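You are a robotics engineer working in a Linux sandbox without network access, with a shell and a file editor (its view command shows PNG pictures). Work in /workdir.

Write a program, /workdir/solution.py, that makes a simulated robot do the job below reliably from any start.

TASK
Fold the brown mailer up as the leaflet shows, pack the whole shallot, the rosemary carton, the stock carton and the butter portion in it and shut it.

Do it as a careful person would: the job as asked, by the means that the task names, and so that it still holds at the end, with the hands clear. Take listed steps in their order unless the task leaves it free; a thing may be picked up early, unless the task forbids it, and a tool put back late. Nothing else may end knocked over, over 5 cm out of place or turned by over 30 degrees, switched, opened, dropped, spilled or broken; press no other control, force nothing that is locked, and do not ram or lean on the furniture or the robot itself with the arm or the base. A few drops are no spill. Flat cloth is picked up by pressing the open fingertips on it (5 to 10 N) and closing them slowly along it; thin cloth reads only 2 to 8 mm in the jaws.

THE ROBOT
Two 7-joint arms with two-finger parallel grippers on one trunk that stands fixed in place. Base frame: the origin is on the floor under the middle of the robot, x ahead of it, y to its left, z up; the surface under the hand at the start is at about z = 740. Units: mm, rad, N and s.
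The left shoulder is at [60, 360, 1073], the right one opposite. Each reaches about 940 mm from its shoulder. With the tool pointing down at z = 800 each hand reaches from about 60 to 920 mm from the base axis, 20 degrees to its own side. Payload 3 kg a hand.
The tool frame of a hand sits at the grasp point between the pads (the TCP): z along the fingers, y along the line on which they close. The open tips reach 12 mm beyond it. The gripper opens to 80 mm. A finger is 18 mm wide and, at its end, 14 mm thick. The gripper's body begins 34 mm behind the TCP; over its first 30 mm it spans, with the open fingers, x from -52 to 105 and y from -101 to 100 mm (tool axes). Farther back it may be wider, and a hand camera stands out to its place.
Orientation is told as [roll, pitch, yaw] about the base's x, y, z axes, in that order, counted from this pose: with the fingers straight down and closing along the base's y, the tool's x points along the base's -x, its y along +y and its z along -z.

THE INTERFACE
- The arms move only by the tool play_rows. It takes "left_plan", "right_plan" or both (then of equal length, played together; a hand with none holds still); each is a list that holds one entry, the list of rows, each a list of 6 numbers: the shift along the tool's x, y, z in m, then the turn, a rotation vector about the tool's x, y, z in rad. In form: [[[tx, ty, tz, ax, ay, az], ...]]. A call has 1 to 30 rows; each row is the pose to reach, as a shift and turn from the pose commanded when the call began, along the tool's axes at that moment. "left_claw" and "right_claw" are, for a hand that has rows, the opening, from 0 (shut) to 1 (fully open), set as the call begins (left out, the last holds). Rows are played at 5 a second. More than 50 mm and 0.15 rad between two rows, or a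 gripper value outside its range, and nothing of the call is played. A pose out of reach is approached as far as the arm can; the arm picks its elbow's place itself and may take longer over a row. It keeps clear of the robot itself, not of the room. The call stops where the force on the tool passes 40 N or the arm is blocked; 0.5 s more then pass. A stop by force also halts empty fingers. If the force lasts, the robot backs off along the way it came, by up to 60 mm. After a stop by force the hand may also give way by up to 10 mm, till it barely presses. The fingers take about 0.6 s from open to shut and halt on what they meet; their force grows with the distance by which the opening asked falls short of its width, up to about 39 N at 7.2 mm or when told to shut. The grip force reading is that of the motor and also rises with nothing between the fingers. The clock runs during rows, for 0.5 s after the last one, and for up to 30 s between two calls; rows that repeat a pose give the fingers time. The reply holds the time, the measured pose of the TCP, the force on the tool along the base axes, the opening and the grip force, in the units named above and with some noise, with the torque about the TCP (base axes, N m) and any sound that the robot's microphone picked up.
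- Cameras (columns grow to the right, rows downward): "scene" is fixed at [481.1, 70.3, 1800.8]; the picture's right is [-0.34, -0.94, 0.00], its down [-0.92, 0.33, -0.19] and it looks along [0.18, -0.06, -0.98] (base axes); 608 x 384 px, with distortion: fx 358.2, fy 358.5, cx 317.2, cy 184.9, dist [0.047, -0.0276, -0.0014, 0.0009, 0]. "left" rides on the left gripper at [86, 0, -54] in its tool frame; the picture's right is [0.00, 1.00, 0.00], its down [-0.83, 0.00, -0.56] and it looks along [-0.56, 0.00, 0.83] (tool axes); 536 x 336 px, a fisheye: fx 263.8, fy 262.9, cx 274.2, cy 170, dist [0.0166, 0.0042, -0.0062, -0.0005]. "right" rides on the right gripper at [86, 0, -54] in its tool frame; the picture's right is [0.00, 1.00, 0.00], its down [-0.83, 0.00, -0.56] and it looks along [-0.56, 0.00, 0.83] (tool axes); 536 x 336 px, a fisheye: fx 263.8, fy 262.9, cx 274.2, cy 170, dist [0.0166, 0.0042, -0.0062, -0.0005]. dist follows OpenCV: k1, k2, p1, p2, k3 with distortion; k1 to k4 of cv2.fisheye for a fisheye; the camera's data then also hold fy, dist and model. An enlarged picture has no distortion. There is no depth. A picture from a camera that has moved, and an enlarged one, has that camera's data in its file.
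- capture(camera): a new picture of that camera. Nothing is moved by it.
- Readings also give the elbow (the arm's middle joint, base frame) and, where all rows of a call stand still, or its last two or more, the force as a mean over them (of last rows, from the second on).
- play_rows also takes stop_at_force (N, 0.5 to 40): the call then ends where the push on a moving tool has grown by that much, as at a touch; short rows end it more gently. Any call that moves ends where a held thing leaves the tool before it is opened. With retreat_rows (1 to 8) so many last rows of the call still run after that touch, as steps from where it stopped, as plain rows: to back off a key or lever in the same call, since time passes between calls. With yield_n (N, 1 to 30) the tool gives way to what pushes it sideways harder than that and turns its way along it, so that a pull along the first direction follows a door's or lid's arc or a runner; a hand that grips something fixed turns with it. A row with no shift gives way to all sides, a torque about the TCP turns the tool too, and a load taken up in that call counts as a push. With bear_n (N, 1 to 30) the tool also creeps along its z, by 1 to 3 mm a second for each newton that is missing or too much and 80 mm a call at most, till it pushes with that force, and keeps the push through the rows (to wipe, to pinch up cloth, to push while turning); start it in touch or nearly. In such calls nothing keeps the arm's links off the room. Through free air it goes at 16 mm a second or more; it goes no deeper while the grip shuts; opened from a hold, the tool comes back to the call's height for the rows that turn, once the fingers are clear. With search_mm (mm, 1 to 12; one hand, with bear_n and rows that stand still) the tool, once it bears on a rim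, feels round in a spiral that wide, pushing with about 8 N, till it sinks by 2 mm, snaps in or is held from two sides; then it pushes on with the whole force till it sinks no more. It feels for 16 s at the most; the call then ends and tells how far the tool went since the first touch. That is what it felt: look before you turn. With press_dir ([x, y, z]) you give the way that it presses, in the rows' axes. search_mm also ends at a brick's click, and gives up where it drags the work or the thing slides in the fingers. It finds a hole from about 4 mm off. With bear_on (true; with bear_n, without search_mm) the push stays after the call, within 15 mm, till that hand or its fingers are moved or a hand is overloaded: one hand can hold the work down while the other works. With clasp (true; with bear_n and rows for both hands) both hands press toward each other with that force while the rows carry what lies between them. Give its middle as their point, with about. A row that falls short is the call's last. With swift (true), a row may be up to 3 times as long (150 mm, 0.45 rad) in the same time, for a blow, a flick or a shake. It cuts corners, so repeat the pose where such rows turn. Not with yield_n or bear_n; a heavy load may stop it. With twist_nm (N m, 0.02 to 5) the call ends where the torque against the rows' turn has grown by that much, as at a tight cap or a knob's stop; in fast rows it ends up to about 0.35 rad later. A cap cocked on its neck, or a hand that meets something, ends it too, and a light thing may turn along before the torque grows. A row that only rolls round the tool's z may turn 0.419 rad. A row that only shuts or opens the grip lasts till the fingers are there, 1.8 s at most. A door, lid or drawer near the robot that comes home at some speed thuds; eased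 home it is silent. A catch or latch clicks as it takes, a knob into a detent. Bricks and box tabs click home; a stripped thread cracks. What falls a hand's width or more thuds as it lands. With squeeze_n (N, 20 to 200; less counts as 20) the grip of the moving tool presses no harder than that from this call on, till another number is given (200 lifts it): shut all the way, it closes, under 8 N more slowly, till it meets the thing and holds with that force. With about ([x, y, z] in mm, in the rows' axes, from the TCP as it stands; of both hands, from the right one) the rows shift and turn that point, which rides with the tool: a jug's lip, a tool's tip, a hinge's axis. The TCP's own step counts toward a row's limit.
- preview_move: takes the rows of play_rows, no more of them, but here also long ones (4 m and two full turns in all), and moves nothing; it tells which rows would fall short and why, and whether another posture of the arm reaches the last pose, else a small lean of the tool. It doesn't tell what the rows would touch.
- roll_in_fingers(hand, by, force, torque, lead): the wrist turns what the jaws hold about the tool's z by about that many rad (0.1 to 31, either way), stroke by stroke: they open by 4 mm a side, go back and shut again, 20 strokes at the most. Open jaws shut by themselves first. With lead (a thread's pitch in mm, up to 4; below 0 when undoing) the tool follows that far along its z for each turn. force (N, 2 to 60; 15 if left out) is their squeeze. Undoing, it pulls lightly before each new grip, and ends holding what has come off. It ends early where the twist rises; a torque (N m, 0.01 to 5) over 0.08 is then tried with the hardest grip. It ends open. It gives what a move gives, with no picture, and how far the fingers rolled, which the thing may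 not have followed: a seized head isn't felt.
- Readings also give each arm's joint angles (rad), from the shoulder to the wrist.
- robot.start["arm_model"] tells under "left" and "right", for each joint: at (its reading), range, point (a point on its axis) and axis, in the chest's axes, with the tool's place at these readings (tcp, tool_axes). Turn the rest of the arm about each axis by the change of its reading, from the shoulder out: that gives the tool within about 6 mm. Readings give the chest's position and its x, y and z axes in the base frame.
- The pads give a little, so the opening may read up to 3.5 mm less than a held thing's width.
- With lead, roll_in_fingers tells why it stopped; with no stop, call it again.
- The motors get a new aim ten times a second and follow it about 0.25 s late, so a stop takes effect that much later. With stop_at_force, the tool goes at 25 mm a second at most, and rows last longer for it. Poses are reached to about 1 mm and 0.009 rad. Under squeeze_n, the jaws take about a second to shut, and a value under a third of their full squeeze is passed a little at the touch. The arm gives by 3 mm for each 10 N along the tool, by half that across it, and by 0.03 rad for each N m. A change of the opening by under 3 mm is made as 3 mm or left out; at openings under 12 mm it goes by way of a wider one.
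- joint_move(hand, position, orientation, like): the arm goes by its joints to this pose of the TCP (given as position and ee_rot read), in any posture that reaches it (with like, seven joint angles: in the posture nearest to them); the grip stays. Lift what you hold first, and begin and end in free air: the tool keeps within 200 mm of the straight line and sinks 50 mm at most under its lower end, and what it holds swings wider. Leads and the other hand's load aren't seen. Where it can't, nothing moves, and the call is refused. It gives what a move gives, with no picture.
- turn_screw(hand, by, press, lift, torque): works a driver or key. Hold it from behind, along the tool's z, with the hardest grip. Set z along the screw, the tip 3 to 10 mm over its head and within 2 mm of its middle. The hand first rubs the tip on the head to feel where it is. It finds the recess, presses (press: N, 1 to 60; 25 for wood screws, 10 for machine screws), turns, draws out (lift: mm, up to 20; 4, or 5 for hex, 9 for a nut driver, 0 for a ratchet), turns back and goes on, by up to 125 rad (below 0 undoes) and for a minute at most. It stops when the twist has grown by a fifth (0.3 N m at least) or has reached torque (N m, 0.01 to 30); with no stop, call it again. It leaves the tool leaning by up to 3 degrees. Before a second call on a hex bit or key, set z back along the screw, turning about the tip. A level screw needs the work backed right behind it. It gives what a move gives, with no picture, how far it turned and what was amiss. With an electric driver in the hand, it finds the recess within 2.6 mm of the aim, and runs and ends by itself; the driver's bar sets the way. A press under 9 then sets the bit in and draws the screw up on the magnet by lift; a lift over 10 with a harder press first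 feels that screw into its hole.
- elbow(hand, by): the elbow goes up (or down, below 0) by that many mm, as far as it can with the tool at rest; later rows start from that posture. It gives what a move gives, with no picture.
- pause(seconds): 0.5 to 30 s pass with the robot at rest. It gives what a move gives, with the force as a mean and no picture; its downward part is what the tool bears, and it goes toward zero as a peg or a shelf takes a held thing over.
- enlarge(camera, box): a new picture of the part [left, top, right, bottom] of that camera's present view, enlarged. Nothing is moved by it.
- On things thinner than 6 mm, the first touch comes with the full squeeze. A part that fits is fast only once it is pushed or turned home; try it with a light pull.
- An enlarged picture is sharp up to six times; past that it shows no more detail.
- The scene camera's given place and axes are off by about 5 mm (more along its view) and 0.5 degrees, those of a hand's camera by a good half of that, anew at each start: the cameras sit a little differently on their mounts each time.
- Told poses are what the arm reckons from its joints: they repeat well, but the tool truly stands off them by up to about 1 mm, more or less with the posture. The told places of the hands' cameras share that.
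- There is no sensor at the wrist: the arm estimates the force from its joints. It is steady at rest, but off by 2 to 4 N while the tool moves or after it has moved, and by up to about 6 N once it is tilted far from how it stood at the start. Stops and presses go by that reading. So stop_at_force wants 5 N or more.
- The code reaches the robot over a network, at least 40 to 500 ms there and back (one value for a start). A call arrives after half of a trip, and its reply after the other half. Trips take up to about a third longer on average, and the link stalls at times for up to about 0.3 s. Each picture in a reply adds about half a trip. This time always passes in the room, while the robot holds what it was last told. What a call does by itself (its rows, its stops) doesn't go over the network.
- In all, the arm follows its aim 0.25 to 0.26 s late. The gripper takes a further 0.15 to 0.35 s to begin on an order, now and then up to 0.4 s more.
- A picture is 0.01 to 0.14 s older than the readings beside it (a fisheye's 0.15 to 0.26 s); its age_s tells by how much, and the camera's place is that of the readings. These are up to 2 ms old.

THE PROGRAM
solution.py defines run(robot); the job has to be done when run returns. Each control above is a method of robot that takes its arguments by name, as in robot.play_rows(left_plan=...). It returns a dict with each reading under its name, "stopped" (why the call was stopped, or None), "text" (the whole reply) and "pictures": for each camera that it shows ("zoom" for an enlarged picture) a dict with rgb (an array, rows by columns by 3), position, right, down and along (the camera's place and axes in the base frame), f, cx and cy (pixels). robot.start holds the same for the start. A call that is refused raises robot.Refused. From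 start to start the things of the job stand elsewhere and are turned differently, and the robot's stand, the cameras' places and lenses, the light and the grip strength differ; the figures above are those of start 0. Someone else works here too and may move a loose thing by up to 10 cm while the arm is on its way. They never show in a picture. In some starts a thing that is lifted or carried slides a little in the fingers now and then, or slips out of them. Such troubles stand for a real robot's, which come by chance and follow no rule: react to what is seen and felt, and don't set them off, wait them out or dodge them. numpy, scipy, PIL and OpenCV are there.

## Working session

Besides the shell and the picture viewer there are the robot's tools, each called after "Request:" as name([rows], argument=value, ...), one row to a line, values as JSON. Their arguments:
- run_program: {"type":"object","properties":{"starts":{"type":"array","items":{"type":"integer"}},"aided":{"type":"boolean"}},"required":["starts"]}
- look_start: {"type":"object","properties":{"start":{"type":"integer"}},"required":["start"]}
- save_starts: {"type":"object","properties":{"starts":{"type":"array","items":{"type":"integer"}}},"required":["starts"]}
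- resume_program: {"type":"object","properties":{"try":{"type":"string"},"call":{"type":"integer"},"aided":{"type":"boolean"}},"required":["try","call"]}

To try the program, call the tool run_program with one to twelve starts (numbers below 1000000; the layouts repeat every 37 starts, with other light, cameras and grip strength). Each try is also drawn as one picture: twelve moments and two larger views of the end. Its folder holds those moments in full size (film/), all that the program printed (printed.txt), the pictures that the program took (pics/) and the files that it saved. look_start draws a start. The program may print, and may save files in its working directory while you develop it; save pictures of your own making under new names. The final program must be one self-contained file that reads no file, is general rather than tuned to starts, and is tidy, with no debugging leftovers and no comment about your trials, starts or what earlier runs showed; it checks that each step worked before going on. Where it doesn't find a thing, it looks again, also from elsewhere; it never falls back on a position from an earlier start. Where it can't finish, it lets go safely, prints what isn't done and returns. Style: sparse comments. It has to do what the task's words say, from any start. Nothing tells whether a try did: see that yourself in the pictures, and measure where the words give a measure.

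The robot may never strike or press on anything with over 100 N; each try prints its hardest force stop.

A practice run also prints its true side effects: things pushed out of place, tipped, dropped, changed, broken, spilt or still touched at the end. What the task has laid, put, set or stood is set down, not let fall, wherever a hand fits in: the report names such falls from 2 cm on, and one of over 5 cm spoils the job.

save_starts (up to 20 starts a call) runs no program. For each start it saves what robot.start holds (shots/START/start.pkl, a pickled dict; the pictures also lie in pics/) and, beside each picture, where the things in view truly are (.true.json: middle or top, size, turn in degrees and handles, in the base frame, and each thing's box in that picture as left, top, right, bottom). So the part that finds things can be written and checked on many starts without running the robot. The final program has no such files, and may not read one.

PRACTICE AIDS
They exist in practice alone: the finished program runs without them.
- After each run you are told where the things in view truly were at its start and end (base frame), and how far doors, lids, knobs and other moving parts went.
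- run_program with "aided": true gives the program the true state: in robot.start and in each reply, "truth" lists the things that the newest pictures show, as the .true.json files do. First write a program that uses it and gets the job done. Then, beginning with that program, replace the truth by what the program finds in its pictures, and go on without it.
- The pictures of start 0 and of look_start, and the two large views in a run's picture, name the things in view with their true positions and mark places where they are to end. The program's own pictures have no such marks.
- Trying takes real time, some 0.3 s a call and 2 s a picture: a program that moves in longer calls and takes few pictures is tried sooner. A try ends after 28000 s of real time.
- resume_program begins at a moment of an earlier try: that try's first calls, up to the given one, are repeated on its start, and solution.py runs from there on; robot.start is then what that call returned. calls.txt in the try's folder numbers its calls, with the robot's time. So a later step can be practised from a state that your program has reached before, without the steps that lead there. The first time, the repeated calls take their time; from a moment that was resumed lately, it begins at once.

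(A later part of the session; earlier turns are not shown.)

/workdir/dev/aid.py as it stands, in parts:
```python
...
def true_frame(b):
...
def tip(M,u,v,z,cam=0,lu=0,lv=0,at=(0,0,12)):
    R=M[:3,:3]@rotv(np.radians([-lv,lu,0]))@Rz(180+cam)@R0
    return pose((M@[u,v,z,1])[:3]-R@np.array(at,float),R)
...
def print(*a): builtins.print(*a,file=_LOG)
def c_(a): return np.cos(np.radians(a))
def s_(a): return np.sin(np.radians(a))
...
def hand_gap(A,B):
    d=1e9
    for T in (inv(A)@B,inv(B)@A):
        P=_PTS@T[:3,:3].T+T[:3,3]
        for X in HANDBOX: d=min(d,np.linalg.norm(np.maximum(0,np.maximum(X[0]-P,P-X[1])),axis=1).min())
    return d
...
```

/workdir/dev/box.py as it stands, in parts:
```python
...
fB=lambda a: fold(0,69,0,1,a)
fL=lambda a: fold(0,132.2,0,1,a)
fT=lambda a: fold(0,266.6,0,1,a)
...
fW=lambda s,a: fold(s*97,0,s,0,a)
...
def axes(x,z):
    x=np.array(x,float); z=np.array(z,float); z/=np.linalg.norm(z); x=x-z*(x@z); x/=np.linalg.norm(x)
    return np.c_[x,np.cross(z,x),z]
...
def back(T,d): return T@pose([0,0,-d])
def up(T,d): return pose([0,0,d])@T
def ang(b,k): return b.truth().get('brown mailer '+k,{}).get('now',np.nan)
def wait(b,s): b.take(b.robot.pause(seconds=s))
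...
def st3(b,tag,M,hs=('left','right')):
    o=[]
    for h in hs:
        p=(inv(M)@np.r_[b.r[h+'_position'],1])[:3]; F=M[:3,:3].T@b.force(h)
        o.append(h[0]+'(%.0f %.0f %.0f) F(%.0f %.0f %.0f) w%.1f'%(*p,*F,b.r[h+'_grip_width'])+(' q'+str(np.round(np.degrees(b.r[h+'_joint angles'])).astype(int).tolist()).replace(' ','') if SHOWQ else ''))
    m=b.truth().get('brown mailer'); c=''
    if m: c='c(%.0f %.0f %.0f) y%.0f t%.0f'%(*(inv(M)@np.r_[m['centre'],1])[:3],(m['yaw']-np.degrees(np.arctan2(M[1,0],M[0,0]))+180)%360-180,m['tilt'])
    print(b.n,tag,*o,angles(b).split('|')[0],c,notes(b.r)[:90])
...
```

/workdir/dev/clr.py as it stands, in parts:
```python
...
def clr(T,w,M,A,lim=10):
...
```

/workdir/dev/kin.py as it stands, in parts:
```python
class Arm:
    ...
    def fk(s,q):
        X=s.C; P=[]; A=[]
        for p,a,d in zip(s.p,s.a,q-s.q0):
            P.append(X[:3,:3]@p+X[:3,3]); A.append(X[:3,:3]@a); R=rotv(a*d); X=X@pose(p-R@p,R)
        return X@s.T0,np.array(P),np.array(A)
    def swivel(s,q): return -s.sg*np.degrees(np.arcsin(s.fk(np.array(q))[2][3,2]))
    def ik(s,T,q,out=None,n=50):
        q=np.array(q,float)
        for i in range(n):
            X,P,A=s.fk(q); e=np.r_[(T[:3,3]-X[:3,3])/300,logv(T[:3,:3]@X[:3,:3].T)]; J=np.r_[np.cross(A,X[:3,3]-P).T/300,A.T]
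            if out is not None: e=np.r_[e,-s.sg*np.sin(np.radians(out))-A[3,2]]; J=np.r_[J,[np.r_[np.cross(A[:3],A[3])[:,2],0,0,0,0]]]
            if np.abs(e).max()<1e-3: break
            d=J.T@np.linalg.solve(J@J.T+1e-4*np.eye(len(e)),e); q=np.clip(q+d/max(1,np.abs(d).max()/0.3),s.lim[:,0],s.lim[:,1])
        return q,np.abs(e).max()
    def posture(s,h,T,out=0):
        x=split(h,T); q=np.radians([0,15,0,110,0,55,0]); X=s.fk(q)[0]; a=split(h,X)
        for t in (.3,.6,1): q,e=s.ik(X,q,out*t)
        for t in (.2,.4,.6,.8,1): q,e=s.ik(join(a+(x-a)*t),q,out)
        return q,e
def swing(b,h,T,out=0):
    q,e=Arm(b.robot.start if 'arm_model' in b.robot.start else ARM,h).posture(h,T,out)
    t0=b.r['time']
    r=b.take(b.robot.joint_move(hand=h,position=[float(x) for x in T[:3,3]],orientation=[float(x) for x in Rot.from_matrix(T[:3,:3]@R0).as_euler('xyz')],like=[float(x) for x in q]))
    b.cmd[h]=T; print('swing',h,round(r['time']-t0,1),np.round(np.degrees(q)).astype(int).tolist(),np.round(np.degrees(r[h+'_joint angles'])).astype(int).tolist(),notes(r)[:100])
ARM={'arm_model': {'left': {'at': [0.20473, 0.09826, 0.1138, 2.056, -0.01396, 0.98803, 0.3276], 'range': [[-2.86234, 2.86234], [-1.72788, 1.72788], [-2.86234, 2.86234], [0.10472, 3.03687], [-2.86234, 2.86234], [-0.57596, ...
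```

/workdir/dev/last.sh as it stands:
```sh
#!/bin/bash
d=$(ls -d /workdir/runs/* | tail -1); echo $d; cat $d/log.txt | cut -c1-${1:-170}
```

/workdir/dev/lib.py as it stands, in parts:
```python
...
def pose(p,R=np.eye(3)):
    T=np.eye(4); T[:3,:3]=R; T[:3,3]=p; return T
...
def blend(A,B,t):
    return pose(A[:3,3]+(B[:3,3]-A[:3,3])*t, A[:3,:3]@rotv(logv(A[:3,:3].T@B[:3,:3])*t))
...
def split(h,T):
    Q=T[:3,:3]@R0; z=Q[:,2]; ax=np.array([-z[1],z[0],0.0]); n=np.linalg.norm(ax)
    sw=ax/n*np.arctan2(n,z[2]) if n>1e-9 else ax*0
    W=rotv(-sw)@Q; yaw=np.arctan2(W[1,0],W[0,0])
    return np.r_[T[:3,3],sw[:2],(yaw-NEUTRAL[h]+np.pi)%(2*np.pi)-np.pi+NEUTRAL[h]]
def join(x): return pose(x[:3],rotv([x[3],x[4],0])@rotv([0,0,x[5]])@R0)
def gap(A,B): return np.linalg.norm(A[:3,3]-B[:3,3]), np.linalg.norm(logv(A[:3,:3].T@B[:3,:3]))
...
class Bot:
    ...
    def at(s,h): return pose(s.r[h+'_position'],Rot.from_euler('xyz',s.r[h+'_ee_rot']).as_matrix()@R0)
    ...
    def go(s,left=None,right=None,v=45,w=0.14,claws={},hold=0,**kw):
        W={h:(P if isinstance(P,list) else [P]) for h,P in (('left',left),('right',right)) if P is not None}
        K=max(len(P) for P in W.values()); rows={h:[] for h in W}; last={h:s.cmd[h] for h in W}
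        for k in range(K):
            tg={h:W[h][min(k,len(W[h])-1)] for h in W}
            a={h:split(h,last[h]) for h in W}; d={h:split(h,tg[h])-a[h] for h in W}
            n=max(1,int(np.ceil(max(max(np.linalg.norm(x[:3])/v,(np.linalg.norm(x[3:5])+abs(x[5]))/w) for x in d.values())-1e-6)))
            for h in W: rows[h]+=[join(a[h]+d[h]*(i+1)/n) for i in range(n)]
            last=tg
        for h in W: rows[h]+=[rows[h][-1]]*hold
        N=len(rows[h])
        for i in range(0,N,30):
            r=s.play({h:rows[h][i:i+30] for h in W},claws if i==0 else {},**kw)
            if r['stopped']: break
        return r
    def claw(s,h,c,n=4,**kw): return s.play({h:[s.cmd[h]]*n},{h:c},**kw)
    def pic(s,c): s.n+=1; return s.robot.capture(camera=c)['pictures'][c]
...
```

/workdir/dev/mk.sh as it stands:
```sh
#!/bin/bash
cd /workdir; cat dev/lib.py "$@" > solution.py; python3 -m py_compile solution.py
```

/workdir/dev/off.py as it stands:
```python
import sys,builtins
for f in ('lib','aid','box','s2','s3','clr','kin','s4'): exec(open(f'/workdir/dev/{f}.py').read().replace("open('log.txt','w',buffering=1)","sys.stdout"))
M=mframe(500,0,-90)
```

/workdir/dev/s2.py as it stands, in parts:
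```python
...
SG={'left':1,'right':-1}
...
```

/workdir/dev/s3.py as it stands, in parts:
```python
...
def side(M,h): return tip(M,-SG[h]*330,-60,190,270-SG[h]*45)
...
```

```bash
cd /workdir; python3 - <<'E'
s=open('dev/kin.py').read()
a=s.index('    def posture'); b=s.index('def swing')
s=s[:a]+'''    def posture(s,h,T,out=0):
        q=np.radians([0,15,0,110,0,55,-45]); X=s.fk(q)[0]; lim=s.lim.copy(); s.lim[6]=-9,9
        for t in (.3,.6,1): q,e=s.ik(X,q,out*t)
        a=split(h,X); x=split(h,T); x[5]=a[5]
        for t in (.2,.4,.6,.8,1): q,e=s.ik(join(a+(x-a)*t),q,out)
        Q=T[:3,:3].T@join(x)[:3,:3]; q[6]-=np.arctan2(Q[1,0],Q[0,0])*np.sign(s.fk(q)[2][6]@T[:3,2]); s.lim=lim
        q[6]=(q[6]-lim[6].mean()+np.pi)%(2*np.pi)-np.pi+lim[6].mean()
        return s.ik(T,q,out)
'''+s[b:]
open('dev/kin.py','w').write(s)
E
cat > dev/s4.py <<'E'
def LID(B=88,l=0): return fB(B)@fL(l)
def flap_grip(M,s,t,l=0,u=78,r=32,tilt=12,press=0,B=88):
    R=axes([0,1,0],[-s*c_(tilt),-s_(tilt),0])
    return M@LID(B,l)@pose([0,-press,0])@fT(t)@pose(np.array([s*u,266.6+r,1.6])-12*R[:,2],R)
def wing_grip(M,s,e,r=34,d=85,tilt=0,B=88,l=0):
    R=axes([0,1,0],[-s*c_(tilt),-s_(tilt),0])
    return M@LID(B,l)@fW(s,e)@pose(np.array([s*(97+r),132.2+d,1.6])-12*R[:,2],R)
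def wing_cage(M,s,u,W,l=0,d=85,press=0,B=88):
    R=axes([0,1,0],[-s,0,0])
    return M@LID(B,l)@pose(np.array([s*u,132.2+d-press,W/2])-12*R[:,2],R)
E
cat > /tmp/t.py <<'E'
exec(open('/workdir/dev/off.py').read())
D=lambda q:str(np.round(np.degrees(q)).astype(int).tolist()).replace(' ','')
h,s='left',-1;A=Arm(ARM,h)
seqs={}
seqs[f'flap']=[(flap_grip(M,s,t),dict(tuck=t),3) for t in (0,25,50,75,100)]
seqs[f'wing']=[(wing_grip(M,s,e),dict(LW=e,tuck=58),3) for e in (0,25,50,70,80)]
seqs['cage']=[(wing_cage(M,s,88,40,l),dict(tuck=58,LW=105,lid=l),40) for l in (0,20,40,53)]
for n,S in seqs.items():
    print(n,[{k:v for k,v in clr(T,w,M,dict(F=90,B=88,LO=90,LT=90,LI=90,LFe=90,LBe=90,**a),12).items() if not k.startswith('tip') and k not in ('fing-tuck' if n[0]=='f' else 'fing-LW',)} for T,a,w in S])
    for o in (0,15,30):
        q,e=A.posture(h,S[0][0],o); out=[D(q)+('!' if e>.01 else '')]
        for (T0,*_),(T1,*_) in zip(S,S[1:]):
            for t in (.33,.66,1): q,e=A.ik(blend(T0,T1,t),q)
            out.append(D(q[4:])+('!' if e>.01 else ''))
        print('  ',o,*out,round(A.swivel(q)),np.round(A.fk(q)[1][[3,5]]).tolist())
print([round(hand_gap(wing_grip(M,-1,e),wing_grip(M,1,e))) for e in (60,70,75,80)])
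E
python3 /tmp/t.py
```

```text
flap [{}, {}, {'bbox-LW': 7}, {'bbox-LW': 6}, {'body-LW': 4, 'bbox-LW': 7}]
   0 [10,19,0,125,90,75,39] [97,72,11] [104,73,-19] [109,77,-49] [111,84,-77] 0 [[251.0, 326.0, 1336.0], [468.0, 288.0, 1011.0]]
   15 [-27,24,40,125,82,62,40] [90,61,10] [98,61,-21] [102,64,-52] [102,68,-81] 18 [[265.0, 415.0, 1321.0], [474.0, 289.0, 1013.0]]
   30 [-46,35,62,126,71,50,43] [79,45,12] [87,43,-22] [91,44,-54] [91,47,-83] 43 [[275.0, 522.0, 1258.0], [477.0, 290.0, 1014.0]]
wing [{}, {}, {}, {}, {}]
   0 [1,34,0,122,91,90,26] [119,80,15] [156,77,2] [164,75,-51] [164,87,-67] 62 [[306.0, 572.0, 1105.0], [340.0, 221.0, 933.0]]
   15 [-23,38,25,122,82,77,27] [114,69,10] [151,71,-7] [164,75,-51] [164,87,-67] 62 [[306.0, 572.0, 1105.0], [340.0, 221.0, 933.0]]
   30 [-40,46,44,122,72,65,29] [107,54,5] [145,61,-22] [164,75,-51] [164,87,-67] 62 [[306.0, 572.0, 1105.0], [340.0, 221.0, 933.0]]
cage [{'fing-lid': 12}, {'fing-lid': 12}, {'fing-lid': 12}, {'body-table': 9, 'fing-lid': 12, 'fing-LFe': 12, 'fing-LO': 4, 'fing-LI': 8}]
   0 [7,33,0,124,96,87,25] [97,88,1] [97,88,-22] [97,89,-38] 0 [[306.0, 327.0, 1285.0], [473.0, 307.0, 930.0]]
   15 [-18,36,26,124,87,75,24] [88,75,1] [88,75,-23] [88,74,-38] 16 [[313.0, 409.0, 1273.0], [474.0, 307.0, 930.0]]
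   30 [-37,45,45,125,78,62,26] [79,61,2] [78,60,-21] [78,59,-37] 33 [[310.0, 491.0, 1237.0], [472.0, 307.0, 929.0]]
[94, 53, 34, 17]
```

```bash
cd /workdir; python3 - <<'E'
s=open('dev/lib.py').read()
s=s.replace("""            for h in W: rows[h]+=[join(a[h]+d[h]*(i+1)/n) for i in range(n)]
""","""            if max(gap(last[h],tg[h])[1] for h in W)<1.7:
                n=max(1,int(np.ceil(max(max(gap(last[h],tg[h])[0]/v,gap(last[h],tg[h])[1]/w) for h in W)-1e-6)))
                for h in W: rows[h]+=[blend(last[h],tg[h],(i+1)/n) for i in range(n)]
            else:
                for h in W: rows[h]+=[join(a[h]+d[h]*(i+1)/n) for i in range(n)]
""")
open('dev/lib.py','w').write(s)
E
cat > dev/s4.py <<'E'
def LID(B=88,l=0): return fB(B)@fL(l)
def flap_grip(M,s,t,l=0,u=78,r=32,tilt=12,press=0,B=88):
    R=axes([0,1,0],[-s*c_(tilt),-s_(tilt),0])
    return M@LID(B,l)@pose([0,-press,0])@fT(t)@pose(np.array([s*u,266.6+r,1.6])-12*R[:,2],R)
def wing_grip(M,s,e,r=34,d=85,tilt=0,B=88,l=0):
    R=axes([0,1,0],[-s*c_(tilt),-s_(tilt),0])
    return M@LID(B,l)@fW(s,e)@pose(np.array([s*(97+r),132.2+d,1.6])-12*R[:,2],R)
def lidpt(lam,d,r): return np.array([71.2-d*c_(lam)-r*s_(lam),64.8+d*s_(lam)-r*c_(lam)])
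def palm(M,s,u,v,z,roll=0):
    R=axes([0,-s_(roll),c_(roll)],[-s,0,0])
    return M@pose(np.array([s*u,v,z])+34*R[:,2],R)
def both(f,*a,**k): return dict(left=f(-1,*a,**k),right=f(1,*a,**k))
def seat(b,w,s,M):
    T=lambda z,u=105,th=0: tip(M,s*u,-5,z,270,s*th)
    for i in range(3):
        b.go(**{w:T(28,101,-7)},v=2,w=0.04,claws={w:22/80},hold=1); b.claw(w,0,4); st3(b,'clamp',M,[w])
        if b.r[w+'_grip_width']<13: break
        b.go(**{w:T(28,102,2)},v=2,w=0.02,hold=1); st3(b,'roll2',M,[w])
        b.go(**{w:T(29,104,11)},v=2,w=0.02,hold=3); st3(b,'roll11',M,[w])
        b.go(**{w:T(27,105,0)},v=2,w=0.04,hold=1); st3(b,'roll0',M,[w])
        if b.r[w+'_grip_width']<13: break
    for W in (6.5,5.5,7.5):
        heard='click' in b.r['text'] 
        b.claw(w,14/80,2); b.go(**{w:T(25)},v=2); heard|='click' in b.claw(w,W/80,5)['text']; st3(b,f'W{W}',M,[w])
        heard|='click' in b.go(**{w:T(12)},v=1.5,hold=2)['text']; st3(b,'z12',M,[w])
        for i in range(3):
            if heard: break
            wait(b,2); st3(b,'  w',M,[w]); heard|='click' in b.r['text']
        if heard or ang(b,('left' if s<0 else 'right')+' wall top')>84: break
    b.go(**{w:T(10)},v=1.5,hold=2); wait(b,3); st3(b,'set',M,[w])
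    b.go(**{w:T(23)},v=4); b.claw(w,0.35,3); b.go(**{w:[T(110),side(M,w)]}); st3(b,'done',M,[w])
def flap(b,M,hands):
    S={h:-SG[h] for h in hands}; G=lambda f:{h:f(s) for h,s in S.items()}
    b.go(**G(lambda s:[back(flap_grip(M,s,0),40),flap_grip(M,s,0)]),v=25,claws={h:0.4 for h in S},hold=1)
    b.go(**G(lambda s:flap_grip(M,s,0)),claws={h:0 for h in S},hold=4); st3(b,'fpinch',M,hands)
    for t0,t1 in ((0,50),(50,100)):
        b.go(**G(lambda s:[flap_grip(M,s,t,press=2.5) for t in np.linspace(t0,t1,9)]),hold=1); st3(b,f't{t1}',M,hands)
    wait(b,5)
    b.go(**G(lambda s:[flap_grip(M,s,t,press=1) for t in np.linspace(95,55,7)]),hold=1); st3(b,'t55',M,hands)
    b.go(**G(lambda s:flap_grip(M,s,55)),claws={h:0.3 for h in S},hold=3)
    b.go(**G(lambda s:back(flap_grip(M,s,55),110))); st3(b,'foff',M,hands)
def wings(b,M,e0):
    G=lambda s,t,d=0: back(wing_grip(M,s,e0[s]+(50-e0[s])*t),d)
    b.go(**both(lambda s:[G(s,0,70),G(s,0,40)]),claws=dict(left=.4,right=.4)); b.go(**both(G,0),v=20,hold=1)
    b.go(**both(G,0),claws=dict(left=0,right=0),hold=4); st3(b,'wpinch',M)
    b.go(**both(lambda s:[G(s,t) for t in np.linspace(0,1,15)]),hold=1); st3(b,'w50',M); wait(b,2)
    E={-1:25,1:46}
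    b.go(**both(lambda s:[wing_grip(M,s,e) for e in np.linspace(50,E[s],6)]))
    b.go(**both(lambda s:wing_grip(M,s,E[s])),claws=dict(left=1,right=1),hold=3); st3(b,'wopen',M)
    def P(s,e,x=0):
        v,z=lidpt(88,95,53.3*s_(e)-22); return palm(M,s,97+53.3*c_(e)+1.6*s_(e)+x,v,z,2)
    b.go(**both(lambda s:P(s,E[s],12)),v=15,hold=1); st3(b,'palm0',M); b.pic('left'); print('CALL',b.n)
    for t0,t1 in ((0,.4),(.4,.7),(.7,1)):
        b.go(**both(lambda s:[P(s,E[s]+(90-E[s])*t,-t) for t in np.linspace(t0,t1,6)]),v=4,hold=1); st3(b,f'palm{t1}',M)
    def Q(s,lam,u=97.6):
        d=np.interp(lam,[35,60,88],[100,90,102]); ro=np.interp(lam,[35,60,75,88],[8,15,12,2])
        v,z=lidpt(lam,d,-1.6); c=np.array([v,z])+9*np.array([-s_(ro),c_(ro)])+40*np.array([-c_(ro),-s_(ro)])
        return palm(M,s,u,c[0],c[1],ro)
    for L in ((88,82,75),(68,60),(52,45),(40,35)):
        b.go(**both(lambda s:[Q(s,l) for l in L]),v=4,hold=1); st3(b,f'lam{L[-1]}',M)
    b.pic('scene'); wait(b,4)
    b.go(**both(lambda s:[Q(s,35,115)]),v=6,hold=1); st3(b,'unclasp',M)
    b.go(**both(lambda s:[up(Q(s,42,125),3),up(Q(s,45,200),20),up(Q(s,45,260),60)]),v=15,hold=1); st3(b,'woff',M)
def tuck_pose(M,lam,d,tau,W):
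    R=axes([-1,0,0],[0,s_(tau),-c_(tau)]); y=np.sign(R[1,1]); v,z=lidpt(lam,d,-1.6)
    return M@pose(np.array([0,v,z])-R@[0,y*W/2,12],R)
def tuck_geo(lam,d,t,rho):
    a=lidpt(lam,d,-1.6); f=lidpt(lam,134.4+rho*c_(t)+1.6*s_(t),rho*s_(t)-1.6*c_(t))-a
    return np.degrees(np.arctan2(-f[1],-f[0])),np.hypot(*f)
def tuck(b,M,h='left'):
    T=lambda *a: tuck_pose(M,*a)
    b.go(**{h:[up(T(62,112,0,80),30),T(62,112,0,80)]},claws={h:1})
    b.go(**{h:[T(50,112,0,80),T(40,112,8,80),T(32,112,18,80)]},v=6,hold=1); st3(b,'l32',M,[h]); b.pic(h)
    for t,rho in ((70,50),(82,43),(92,37),(101,32),(108,30)):
        tau,W=tuck_geo(30,112,t,rho); b.go(**{h:T(30,112,tau,W)},v=3,w=.04,claws={h:W/80},hold=2); st3(b,f't{t} {tau:.0f} {W:.0f}',M,[h])
    for lam in (26,23,20):
        tau,W=tuck_geo(lam,112,108,30); b.go(**{h:T(lam,112,tau,W)},v=2,hold=1); st3(b,f'l{lam}',M,[h])
    b.pic(h); b.go(**{h:T(19,112,20,50)},v=4,w=.08,claws={h:50/80},hold=1); st3(b,'rel',M,[h])
    b.go(**{h:[T(12,112,5,50),T(5,112,0,50)]},v=3,hold=1); st3(b,'l5',M,[h])
    b.go(**{h:T(-2,112,0,50)},v=2,hold=1); st3(b,'l0',M,[h]); wait(b,8); st3(b,'held',M,[h])
    b.go(**{h:up(T(0,112,0,50),120)},v=15); st3(b,'off',M,[h]); wait(b,5); st3(b,'end',M,[h]); b.pic('scene')
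E
cat > dev/m.py <<'E'
def main(b):
    M=true_frame(b); b.cmd['right']=up(b.at('right'),-7)
    seat(b,'left',-1,M)
    b.go(right=up(b.cmd['right'],7),v=4); b.claw('right',0.3,3); b.go(right=[back(b.cmd['right'],100),side(M,'right')])
    M=true_frame(b)
    swing(b,'left',up(back(flap_grip(M,-1,0),150),40),15); swing(b,'right',up(back(flap_grip(M,1,0),150),40),15); print('CALL',b.n)
    flap(b,M,['left']); print('CALL',b.n)
    M=true_frame(b); wings(b,M,{-1:0,1:45}); print('CALL',b.n)
    M=true_frame(b); b.go(left=up(b.cmd['left'],150),right=up(back(b.cmd['right'],60),150))
    swing(b,'left',up(tuck_pose(M,62,112,0,80),100),40); print('CALL',b.n); tuck(b,M)
E
dev/mk.sh dev/aid.py dev/box.py dev/clr.py dev/kin.py dev/s2.py dev/s3.py dev/s4.py dev/m.py
cat > /tmp/t.py <<'E'
exec(open('/workdir/dev/off.py').read())
print([np.round(tuck_geo(30,112,t,r)) for t,r in ((70,50),(82,43),(92,37),(101,32),(108,30))])
base=dict(F=90,B=88,LO=90,LT=90,LI=90,LFe=90,LBe=90)
for lam in (88,75,60,45,35):
    d=np.interp(lam,[35,60,88],[100,90,102]); ro=np.interp(lam,[35,60,75,88],[8,15,12,2])
    v,z=lidpt(lam,d,-1.6); c=np.array([v,z])+9*np.array([-s_(ro),c_(ro)])+40*np.array([-c_(ro),-s_(ro)])
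    print(lam,c.round(),clr(palm(M,-1,98.6,*c,ro),80,M,dict(base,lid=88-lam,LW=90,tuck=56),10))
for lam,t,r in ((30,70,50),(30,108,30),(20,108,30)):
    tau,W=tuck_geo(lam,112,t,r); print(clr(tuck_pose(M,lam,112,tau,W),W,M,dict(base,lid=88-lam,LW=90,tuck=t),10))
print(clr(tuck_pose(M,32,112,18,80),80,M,dict(base,lid=56,LW=90,tuck=55),10))
E
python3 /tmp/t.py
```

```text
[array([20., 63.]), array([26., 53.]), array([30., 45.]), array([32., 38.]), array([34., 34.])]
88 [ 29. 174.] {'body-lid': 0, 'body-tuck': 7, 'body-LW': 0, 'bbox-LW': 10, 'tip-lid': -1, 'fing-lid': -1, 'fing-LW': 0}
75 [  7. 159.] {'body-lid': 0, 'body-LW': 0, 'bbox-LW': 10, 'tip-lid': -1, 'fing-lid': 0, 'fing-LW': 1}
60 [-13. 142.] {'body-lid': 0, 'body-LW': 0, 'bbox-LW': 10, 'tip-lid': -1, 'fing-lid': -1, 'fing-LW': 2}
45 [-37. 135.] {'body-lid': 0, 'body-LW': 0, 'bbox-LW': 10, 'tip-lid': -1, 'fing-lid': -1, 'fing-LW': 1}
35 [-51. 127.] {'body-lid': 0, 'body-tuck': 5, 'body-LW': 0, 'bbox-LW': 10, 'bbox-LO': 7, 'bbox-LI': 9, 'tip-lid': -1, 'tip-tuck': 4, 'fing-lid': -1, 'fing-tuck': 7, 'fing-LW': 0}
{'tip-lid': -1, 'tip-tuck': 0, 'fing-lid': 8}
{'tip-lid': -1, 'tip-tuck': 1, 'fing-lid': 4, 'fing-tuck': 5}
{'tip-F': 5, 'tip-lid': -1, 'tip-tuck': 0, 'fing-lid': 4, 'fing-tuck': 5}
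{'tip-lid': -2, 'tip-tuck': 8, 'fing-lid': 8}
```

Request:
resume_program(try="058_start5", call=196, aided=true)

```text
start 5: the program ran to its end; ended at 740 s after 68 calls; force stops 0; side effects: none; picture: runs/059_start5/film.png
truly, at the start (base frame, mm): brown mailer middle [613.0, 9.0, 742.0], turned -172.0 degrees; whole shallot middle [640.0, 304.0, 755.0], turned -166.0 degrees; brown mailer inside top [614.0, 5.0, 743.0], turned -172.0 degrees; rosemary carton middle [480.0, 249.0, 751.0], turned -50.0 degrees; stock carton middle [588.0, -419.0, 751.0], turned 68.0 degrees; butter portion middle [448.0, -336.0, 751.0], turned 58.0 degrees; brown mailer right lid wing middle [523.0, -208.0, 742.0], turned to 0.0 degrees (shut 90.0, open 0.0); brown mailer front wall middle [599.0, 108.0, 742.0], turned to -0.0 degrees (shut 90.0, open 0.0); brown mailer lid middle [642.0, -189.0, 742.0], turned to -0.0 degrees (shut 90.0, open 0.0); brown mailer tuck flap middle [655.0, -283.0, 742.0], turned to 0.0 degrees (shut 90.0, open 0.0); brown mailer left front ear middle [734.0, 126.0, 742.0], turned to -0.0 degrees (shut 90.0, open 0.0); brown mailer right back ear middle [493.0, -109.0, 742.0], turned to -0.0 degrees (shut 90.0, open 0.0); brown mailer right front ear middle [465.0, 88.0, 742.0], turned to -0.0 degrees (shut 90.0, open 0.0); brown mailer back wall middle [628.0, -91.0, 742.0], turned to 0.0 degrees (shut 90.0, open 0.0); brown mailer left outer wall middle [752.0, 29.0, 742.0], turned to 0.0 degrees (shut 90.0, open 0.0); brown mailer right outer wall middle [475.0, -11.0, 742.0], turned to 0.0 degrees (shut 90.0, open 0.0)
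truly, at the end (base frame, mm): brown mailer middle [429.0, -6.0, 741.0], turned -89.0 degrees; whole shallot middle [690.0, 369.0, 755.0], turned 180.0 degrees; brown mailer inside top [433.0, -6.0, 743.0], turned -89.0 degrees; rosemary carton middle [541.0, 389.0, 751.0], turned 0.0 degrees; stock carton middle [588.0, -419.0, 751.0], turned 68.0 degrees; butter portion middle [439.0, -410.0, 751.0], turned 0.0 degrees; brown mailer tuck flap middle [474.0, -5.0, 952.0], turned to 63.7 degrees (shut 90.0, open 0.0); brown mailer lid middle [498.0, -5.0, 872.0], turned to -0.9 degrees (shut 90.0, open 0.0); brown mailer front wall middle [361.0, -7.0, 773.0], turned to 90.1 degrees (shut 90.0, open 0.0); brown mailer right lid wing middle [480.0, -115.0, 874.0], turned to 56.1 degrees (shut 90.0, open 0.0); brown mailer left lid wing middle [478.0, 106.0, 874.0], turned to 52.2 degrees (shut 90.0, open 0.0); brown mailer left wall top middle [428.0, 99.0, 805.0], turned to 88.3 degrees (shut 90.0, open 0.0); brown mailer right wall top middle [431.0, -111.0, 805.0], turned to 86.9 degrees (shut 90.0, open 0.0); brown mailer left front ear middle [390.0, 99.0, 772.0], turned to 89.6 degrees (shut 90.0, open 0.0); brown mailer left inner wall middle [428.0, 96.0, 774.0], turned to 91.1 degrees (shut 90.0, open 0.0); brown mailer right inner wall middle [431.0, -107.0, 774.0], turned to 92.4 degrees (shut 90.0, open 0.0)
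truly, parts that move: brown mailer right lid wing turns from 90 (shut) to 0 (open) degrees: 0 at the start, 0 to 90.8 on the way, 56.1 at the end; brown mailer front wall turns from 90 (shut) to 0 (open) degrees: -0 at the start, -0 to 90.2 on the way, 90.1 at the end; brown mailer lid turns from 90 (shut) to 0 (open) degrees: -0 at the start, -0.9 to 11 on the way, -0.9 at the end; brown mailer tuck flap turns from 90 (shut) to 0 (open) degrees: 0 at the start, -0.1 to 140.1 on the way, 63.7 at the end; brown mailer left front ear turns from 90 (shut) to 0 (open) degrees: -0 at the start, -0 to 90 on the way, 89.6 at the end; brown mailer right back ear turns from 90 (shut) to 0 (open) degrees: -0 at the start, -0 to 89.6 on the way, 89.6 at the end; brown mailer right front ear turns from 90 (shut) to 0 (open) degrees: -0 at the start, -0 to 89.6 on the way, 89.6 at the end; brown mailer back wall turns from 90 (shut) to 0 (open) degrees: 0 at the start, 0 to 91.1 on the way, 90.7 at the end
```

```bash
cd /workdir; dev/last.sh 230 | sed -E 's/ (LFe|RFe|LBe|RBe|LO|RO|F)=(89|90)//g; s/ RT=8[78]//; s/ RI=92//; s/ B=88//'
```

```text
/workdir/runs/059_start5
2 clamp l(-100 -5 41) F(-0 -3 9) w21.6 LT=86 LI=77  c(-1 -0 1) y-0 t0 
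3 roll2 l(-104 -5 42) F(-4 -2 10) w11.8 LT=69 LI=106  c(0 -0 1) y-0 t0 
4 roll11 l(-106 -5 41) F(3 1 6) w12.4 LT=69 LI=109  c(0 -0 1) y-0 t0 
5 roll0 l(-105 -5 40) F(1 -1 6) w9.2 LT=71 LI=109  c(0 -0 1) y-0 t0 
8 W6.5 l(-106 -5 36) F(1 1 3) w9.4 LT=78 LI=102  c(0 -0 1) y-0 t0 
9 z12 l(-105 -5 32) F(-5 -2 24) w9.4 LT=82 LI=98  c(0 -0 1) y-0 t0 heard: click, click
11 set l(-105 -5 31) F(-6 -2 27) w9.4 LT=89 LI=91  c(0 1 1) y-0 t0 
14 done l(-330 -58 201) F(1 0 1) w28.5 B=89 LT=88 LI=91 RW=45  c(0 1 2) y-0 t0 
swing left 5.0 [-63, 18, 58, 127, 67, 75, 49] [-61, 17, 56, 127, 68, 76, 48] 
swing right 3.9 [-61, 18, 57, 126, 66, 76, 49] [-60, 17, 55, 126, 67, 77, 48] 
CALL 19
21 fpinch l(-90 77 233) F(0 2 -0) w2.5 B=89 LT=88 LI=91 RW=45  c(-0 0 2) y-0 t1 
22 t50 l(-90 51 222) F(-1 3 7) w2.5 B=89 lid=5 tuck=48 LT=88 LI=91 RW=45  c(1 0 7) y-0 t5 
23 t100 l(-90 41 193) F(-1 2 6) w2.5 B=89 lid=5 tuck=98 LT=88 LI=91 RW=45  c(1 1 7) y-0 t4 
25 t55 l(-90 48 219) F(2 2 2) w2.5 B=89 tuck=55 LT=88 LI=91 RW=45  c(1 1 3) y-0 t1 
27 foff l(-197 30 234) F(3 3 -1) w23.6 B=89 tuck=55 LT=88 LI=91 RW=45  c(1 1 1) y-0 t0 
CALL 27
30 wpinch l(-143 74 150) F(-1 2 -2) w2.9 r(130 41 151) F(0 2 3) w2.9 LT=88 LI=91 LW=1 RW=45  c(-0 2 2) y-0 t0 
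31 w50 l(-126 39 151) F(1 2 -1) w2.9 r(127 39 151) F(-1 2 3) w2.9 lid=-1 LT=88 LI=91 LW=50 RW=49  c(-0 2 3) y-0 t1 
34 wopen l(-139 54 150) F(1 2 -2) w79.6 r(129 41 151) F(-1 2 2) w79.6 lid=-1 LT=88 LI=91 LW=25 RW=46  c(-0 1 1) y-0 t0 
35 palm0 l(-124 67 160) F(1 2 -4) w79.6 r(114 52 160) F(-0 2 1) w79.6 lid=-1 tuck=55 LT=88 LW=25 RW=46  c(-0 1 1) y-0 t0 
CALL 36
37 palm0.4 l(-97 49 159) F(0 3 -3) w79.6 r(88 42 159) F(1 3 0) w79.6 tuck=55 LT=88 LW=31 RW=79  c(15 1 2) y3 t0 
38 palm0.7 l(-82 40 159) F(-2 4 -2) w79.6 r(77 38 158) F(4 4 1) w79.6 tuck=55 LT=88 LI=91 LW=54 RW=91  c(14 3 2) y1 t0 
39 palm1 l(-64 37 159) F(-4 2 -2) w79.6 r(65 36 158) F(4 3 0) w79.6 lid=1 tuck=55 LT=88 LI=91 LW=91 RW=89  c(-0 4 2) y-1 t0 
40 lam75 l(-64 7 158) F(-1 4 -2) w80.0 r(65 7 159) F(2 4 0) w79.6 lid=5 tuck=55 LT=88 LI=91 LW=91 RW=90  c(-0 -7 5) y-0 t3 
41 lam60 l(-64 -14 142) F(-2 4 0) w80.0 r(65 -14 142) F(1 4 3) w80.0 lid=11 tuck=55 LT=88 LI=91 LW=90 RW=90  c(1 -26 1) y-0 t0 
42 lam45 l(-64 -37 135) F(-1 4 -2) w80.0 r(65 -37 136) F(1 4 2) w80.0 lid=9 tuck=55 LT=88 LI=91 LW=90 RW=90  c(0 -53 1) y-0 t0 
43 lam35 l(-64 -51 127) F(-2 3 -1) w80.0 r(65 -51 127) F(2 4 3) w80.0 lid=8 tuck=55 LT=88 LI=91 LW=90 RW=90  c(0 -69 1) y-0 t0 
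46 unclasp l(-81 -51 127) F(2 3 -2) w79.6 r(82 -51 127) F(-0 3 0) w79.8 lid=3 LT=88 LI=91 LW=70 RW=73  c(1 -76 1) y-0 t0 
47 woff l(-226 -36 195) F(1 3 -2) w79.6 r(226 -37 195) F(-1 4 -0) w79.6 LT=88 LI=91 LW=52 RW=56  c(2 -75 1) y-0 t0 
CALL 47
swing left 4.1 [-44, 41, 99, 128, -44, 67, -11] [-44, 39, 99, 129, -43, 66, -12] 
CALL 49
51 l32 l(0 -65 125) F(1 0 1) w79.6 lid=6 tuck=101 LT=88 LI=91 RW=56  c(0 2 1) y1 t0 
53 t70 20 63 l(-0 -58 123) F(1 -0 2) w62.7 lid=4 tuck=104 LT=88 LI=91 RW=56  c(0 2 1) y1 t0 
54 t82 26 53 l(-0 -54 122) F(2 0 1) w52.6 lid=3 tuck=97 LT=88 LI=91 RW=56  c(0 3 1) y1 t0 
55 t92 30 45 l(-0 -50 122) F(2 -1 -0) w44.7 lid=2 tuck=93 LT=88 LI=91 RW=56  c(0 3 1) y1 t0 
56 t101 32 38 l(0 -48 122) F(1 -1 1) w37.6 lid=1 tuck=90 LT=88 LI=91 RW=56  c(0 3 1) y1 t0 
57 t108 34 34 l(0 -46 123) F(1 -1 1) w33.8 lid=1 tuck=85 LT=88 LI=91 RW=56  c(0 3 1) y1 t0 
58 l26 l(-0 -50 114) F(1 -0 0) w33.8 lid=1 tuck=75 LT=88 LI=91  c(0 3 1) y1 t0 
59 l23 l(0 -52 107) F(0 2 1) w33.8 lid=1 tuck=75 LT=88 LI=91  c(0 3 1) y1 t0 
60 l20 l(-0 -54 101) F(2 1 1) w33.8 lid=1 tuck=75 LT=88 LI=91  c(0 3 1) y1 t0 
62 rel l(0 -62 106) F(1 1 -1) w49.6 lid=1 tuck=75 LT=88 LI=91  c(0 3 1) y1 t0 
63 l5 l(0 -66 88) F(1 -1 0) w49.6 lid=-1 LT=88 LI=91  c(0 4 2) y1 t1 
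64 l0 l(-0 -66 74) F(1 -0 1) w49.6 B=91 LT=88 LI=91  c(0 3 1) y1 t0 
65 held l(-0 -66 74) F(1 -0 1) w49.6 B=91 LT=88 LI=91  c(0 3 1) y1 t0 
66 off l(-1 -66 198) F(0 0 -0) w49.6 lid=-1 tuck=64 LT=88 LI=91 LW=52 RW=56  c(0 3 1) y1 t0 
67 end l(-1 -66 198) F(0 -0 0) w49.6 lid=-1 tuck=64 LT=88 LI=91 LW=52 RW=56  c(0 3 1) y1 t0 
```

```bash
cd /workdir; ls dev; wc -l dev/*.py
```

```text
aid.py
box.py
clr.py
e1.py
e2.py
e3.py
e4.py
kin.py
last.sh
lib.py
m.py
mk.sh
montage.py
off.py
pics.py
s1.py
s2.py
s3.py
s4.py
t1.py
tr.py
util.py
   75 dev/aid.py
   37 dev/box.py
   37 dev/clr.py
   15 dev/e1.py
   24 dev/e2.py
   21 dev/e3.py
   19 dev/e4.py
   33 dev/kin.py
   67 dev/lib.py
   10 dev/m.py
   14 dev/montage.py
    3 dev/off.py
   15 dev/pics.py
   70 dev/s1.py
   50 dev/s2.py
   92 dev/s3.py
   81 dev/s4.py
   10 dev/t1.py
    7 dev/tr.py
   27 dev/util.py
  707 total
```

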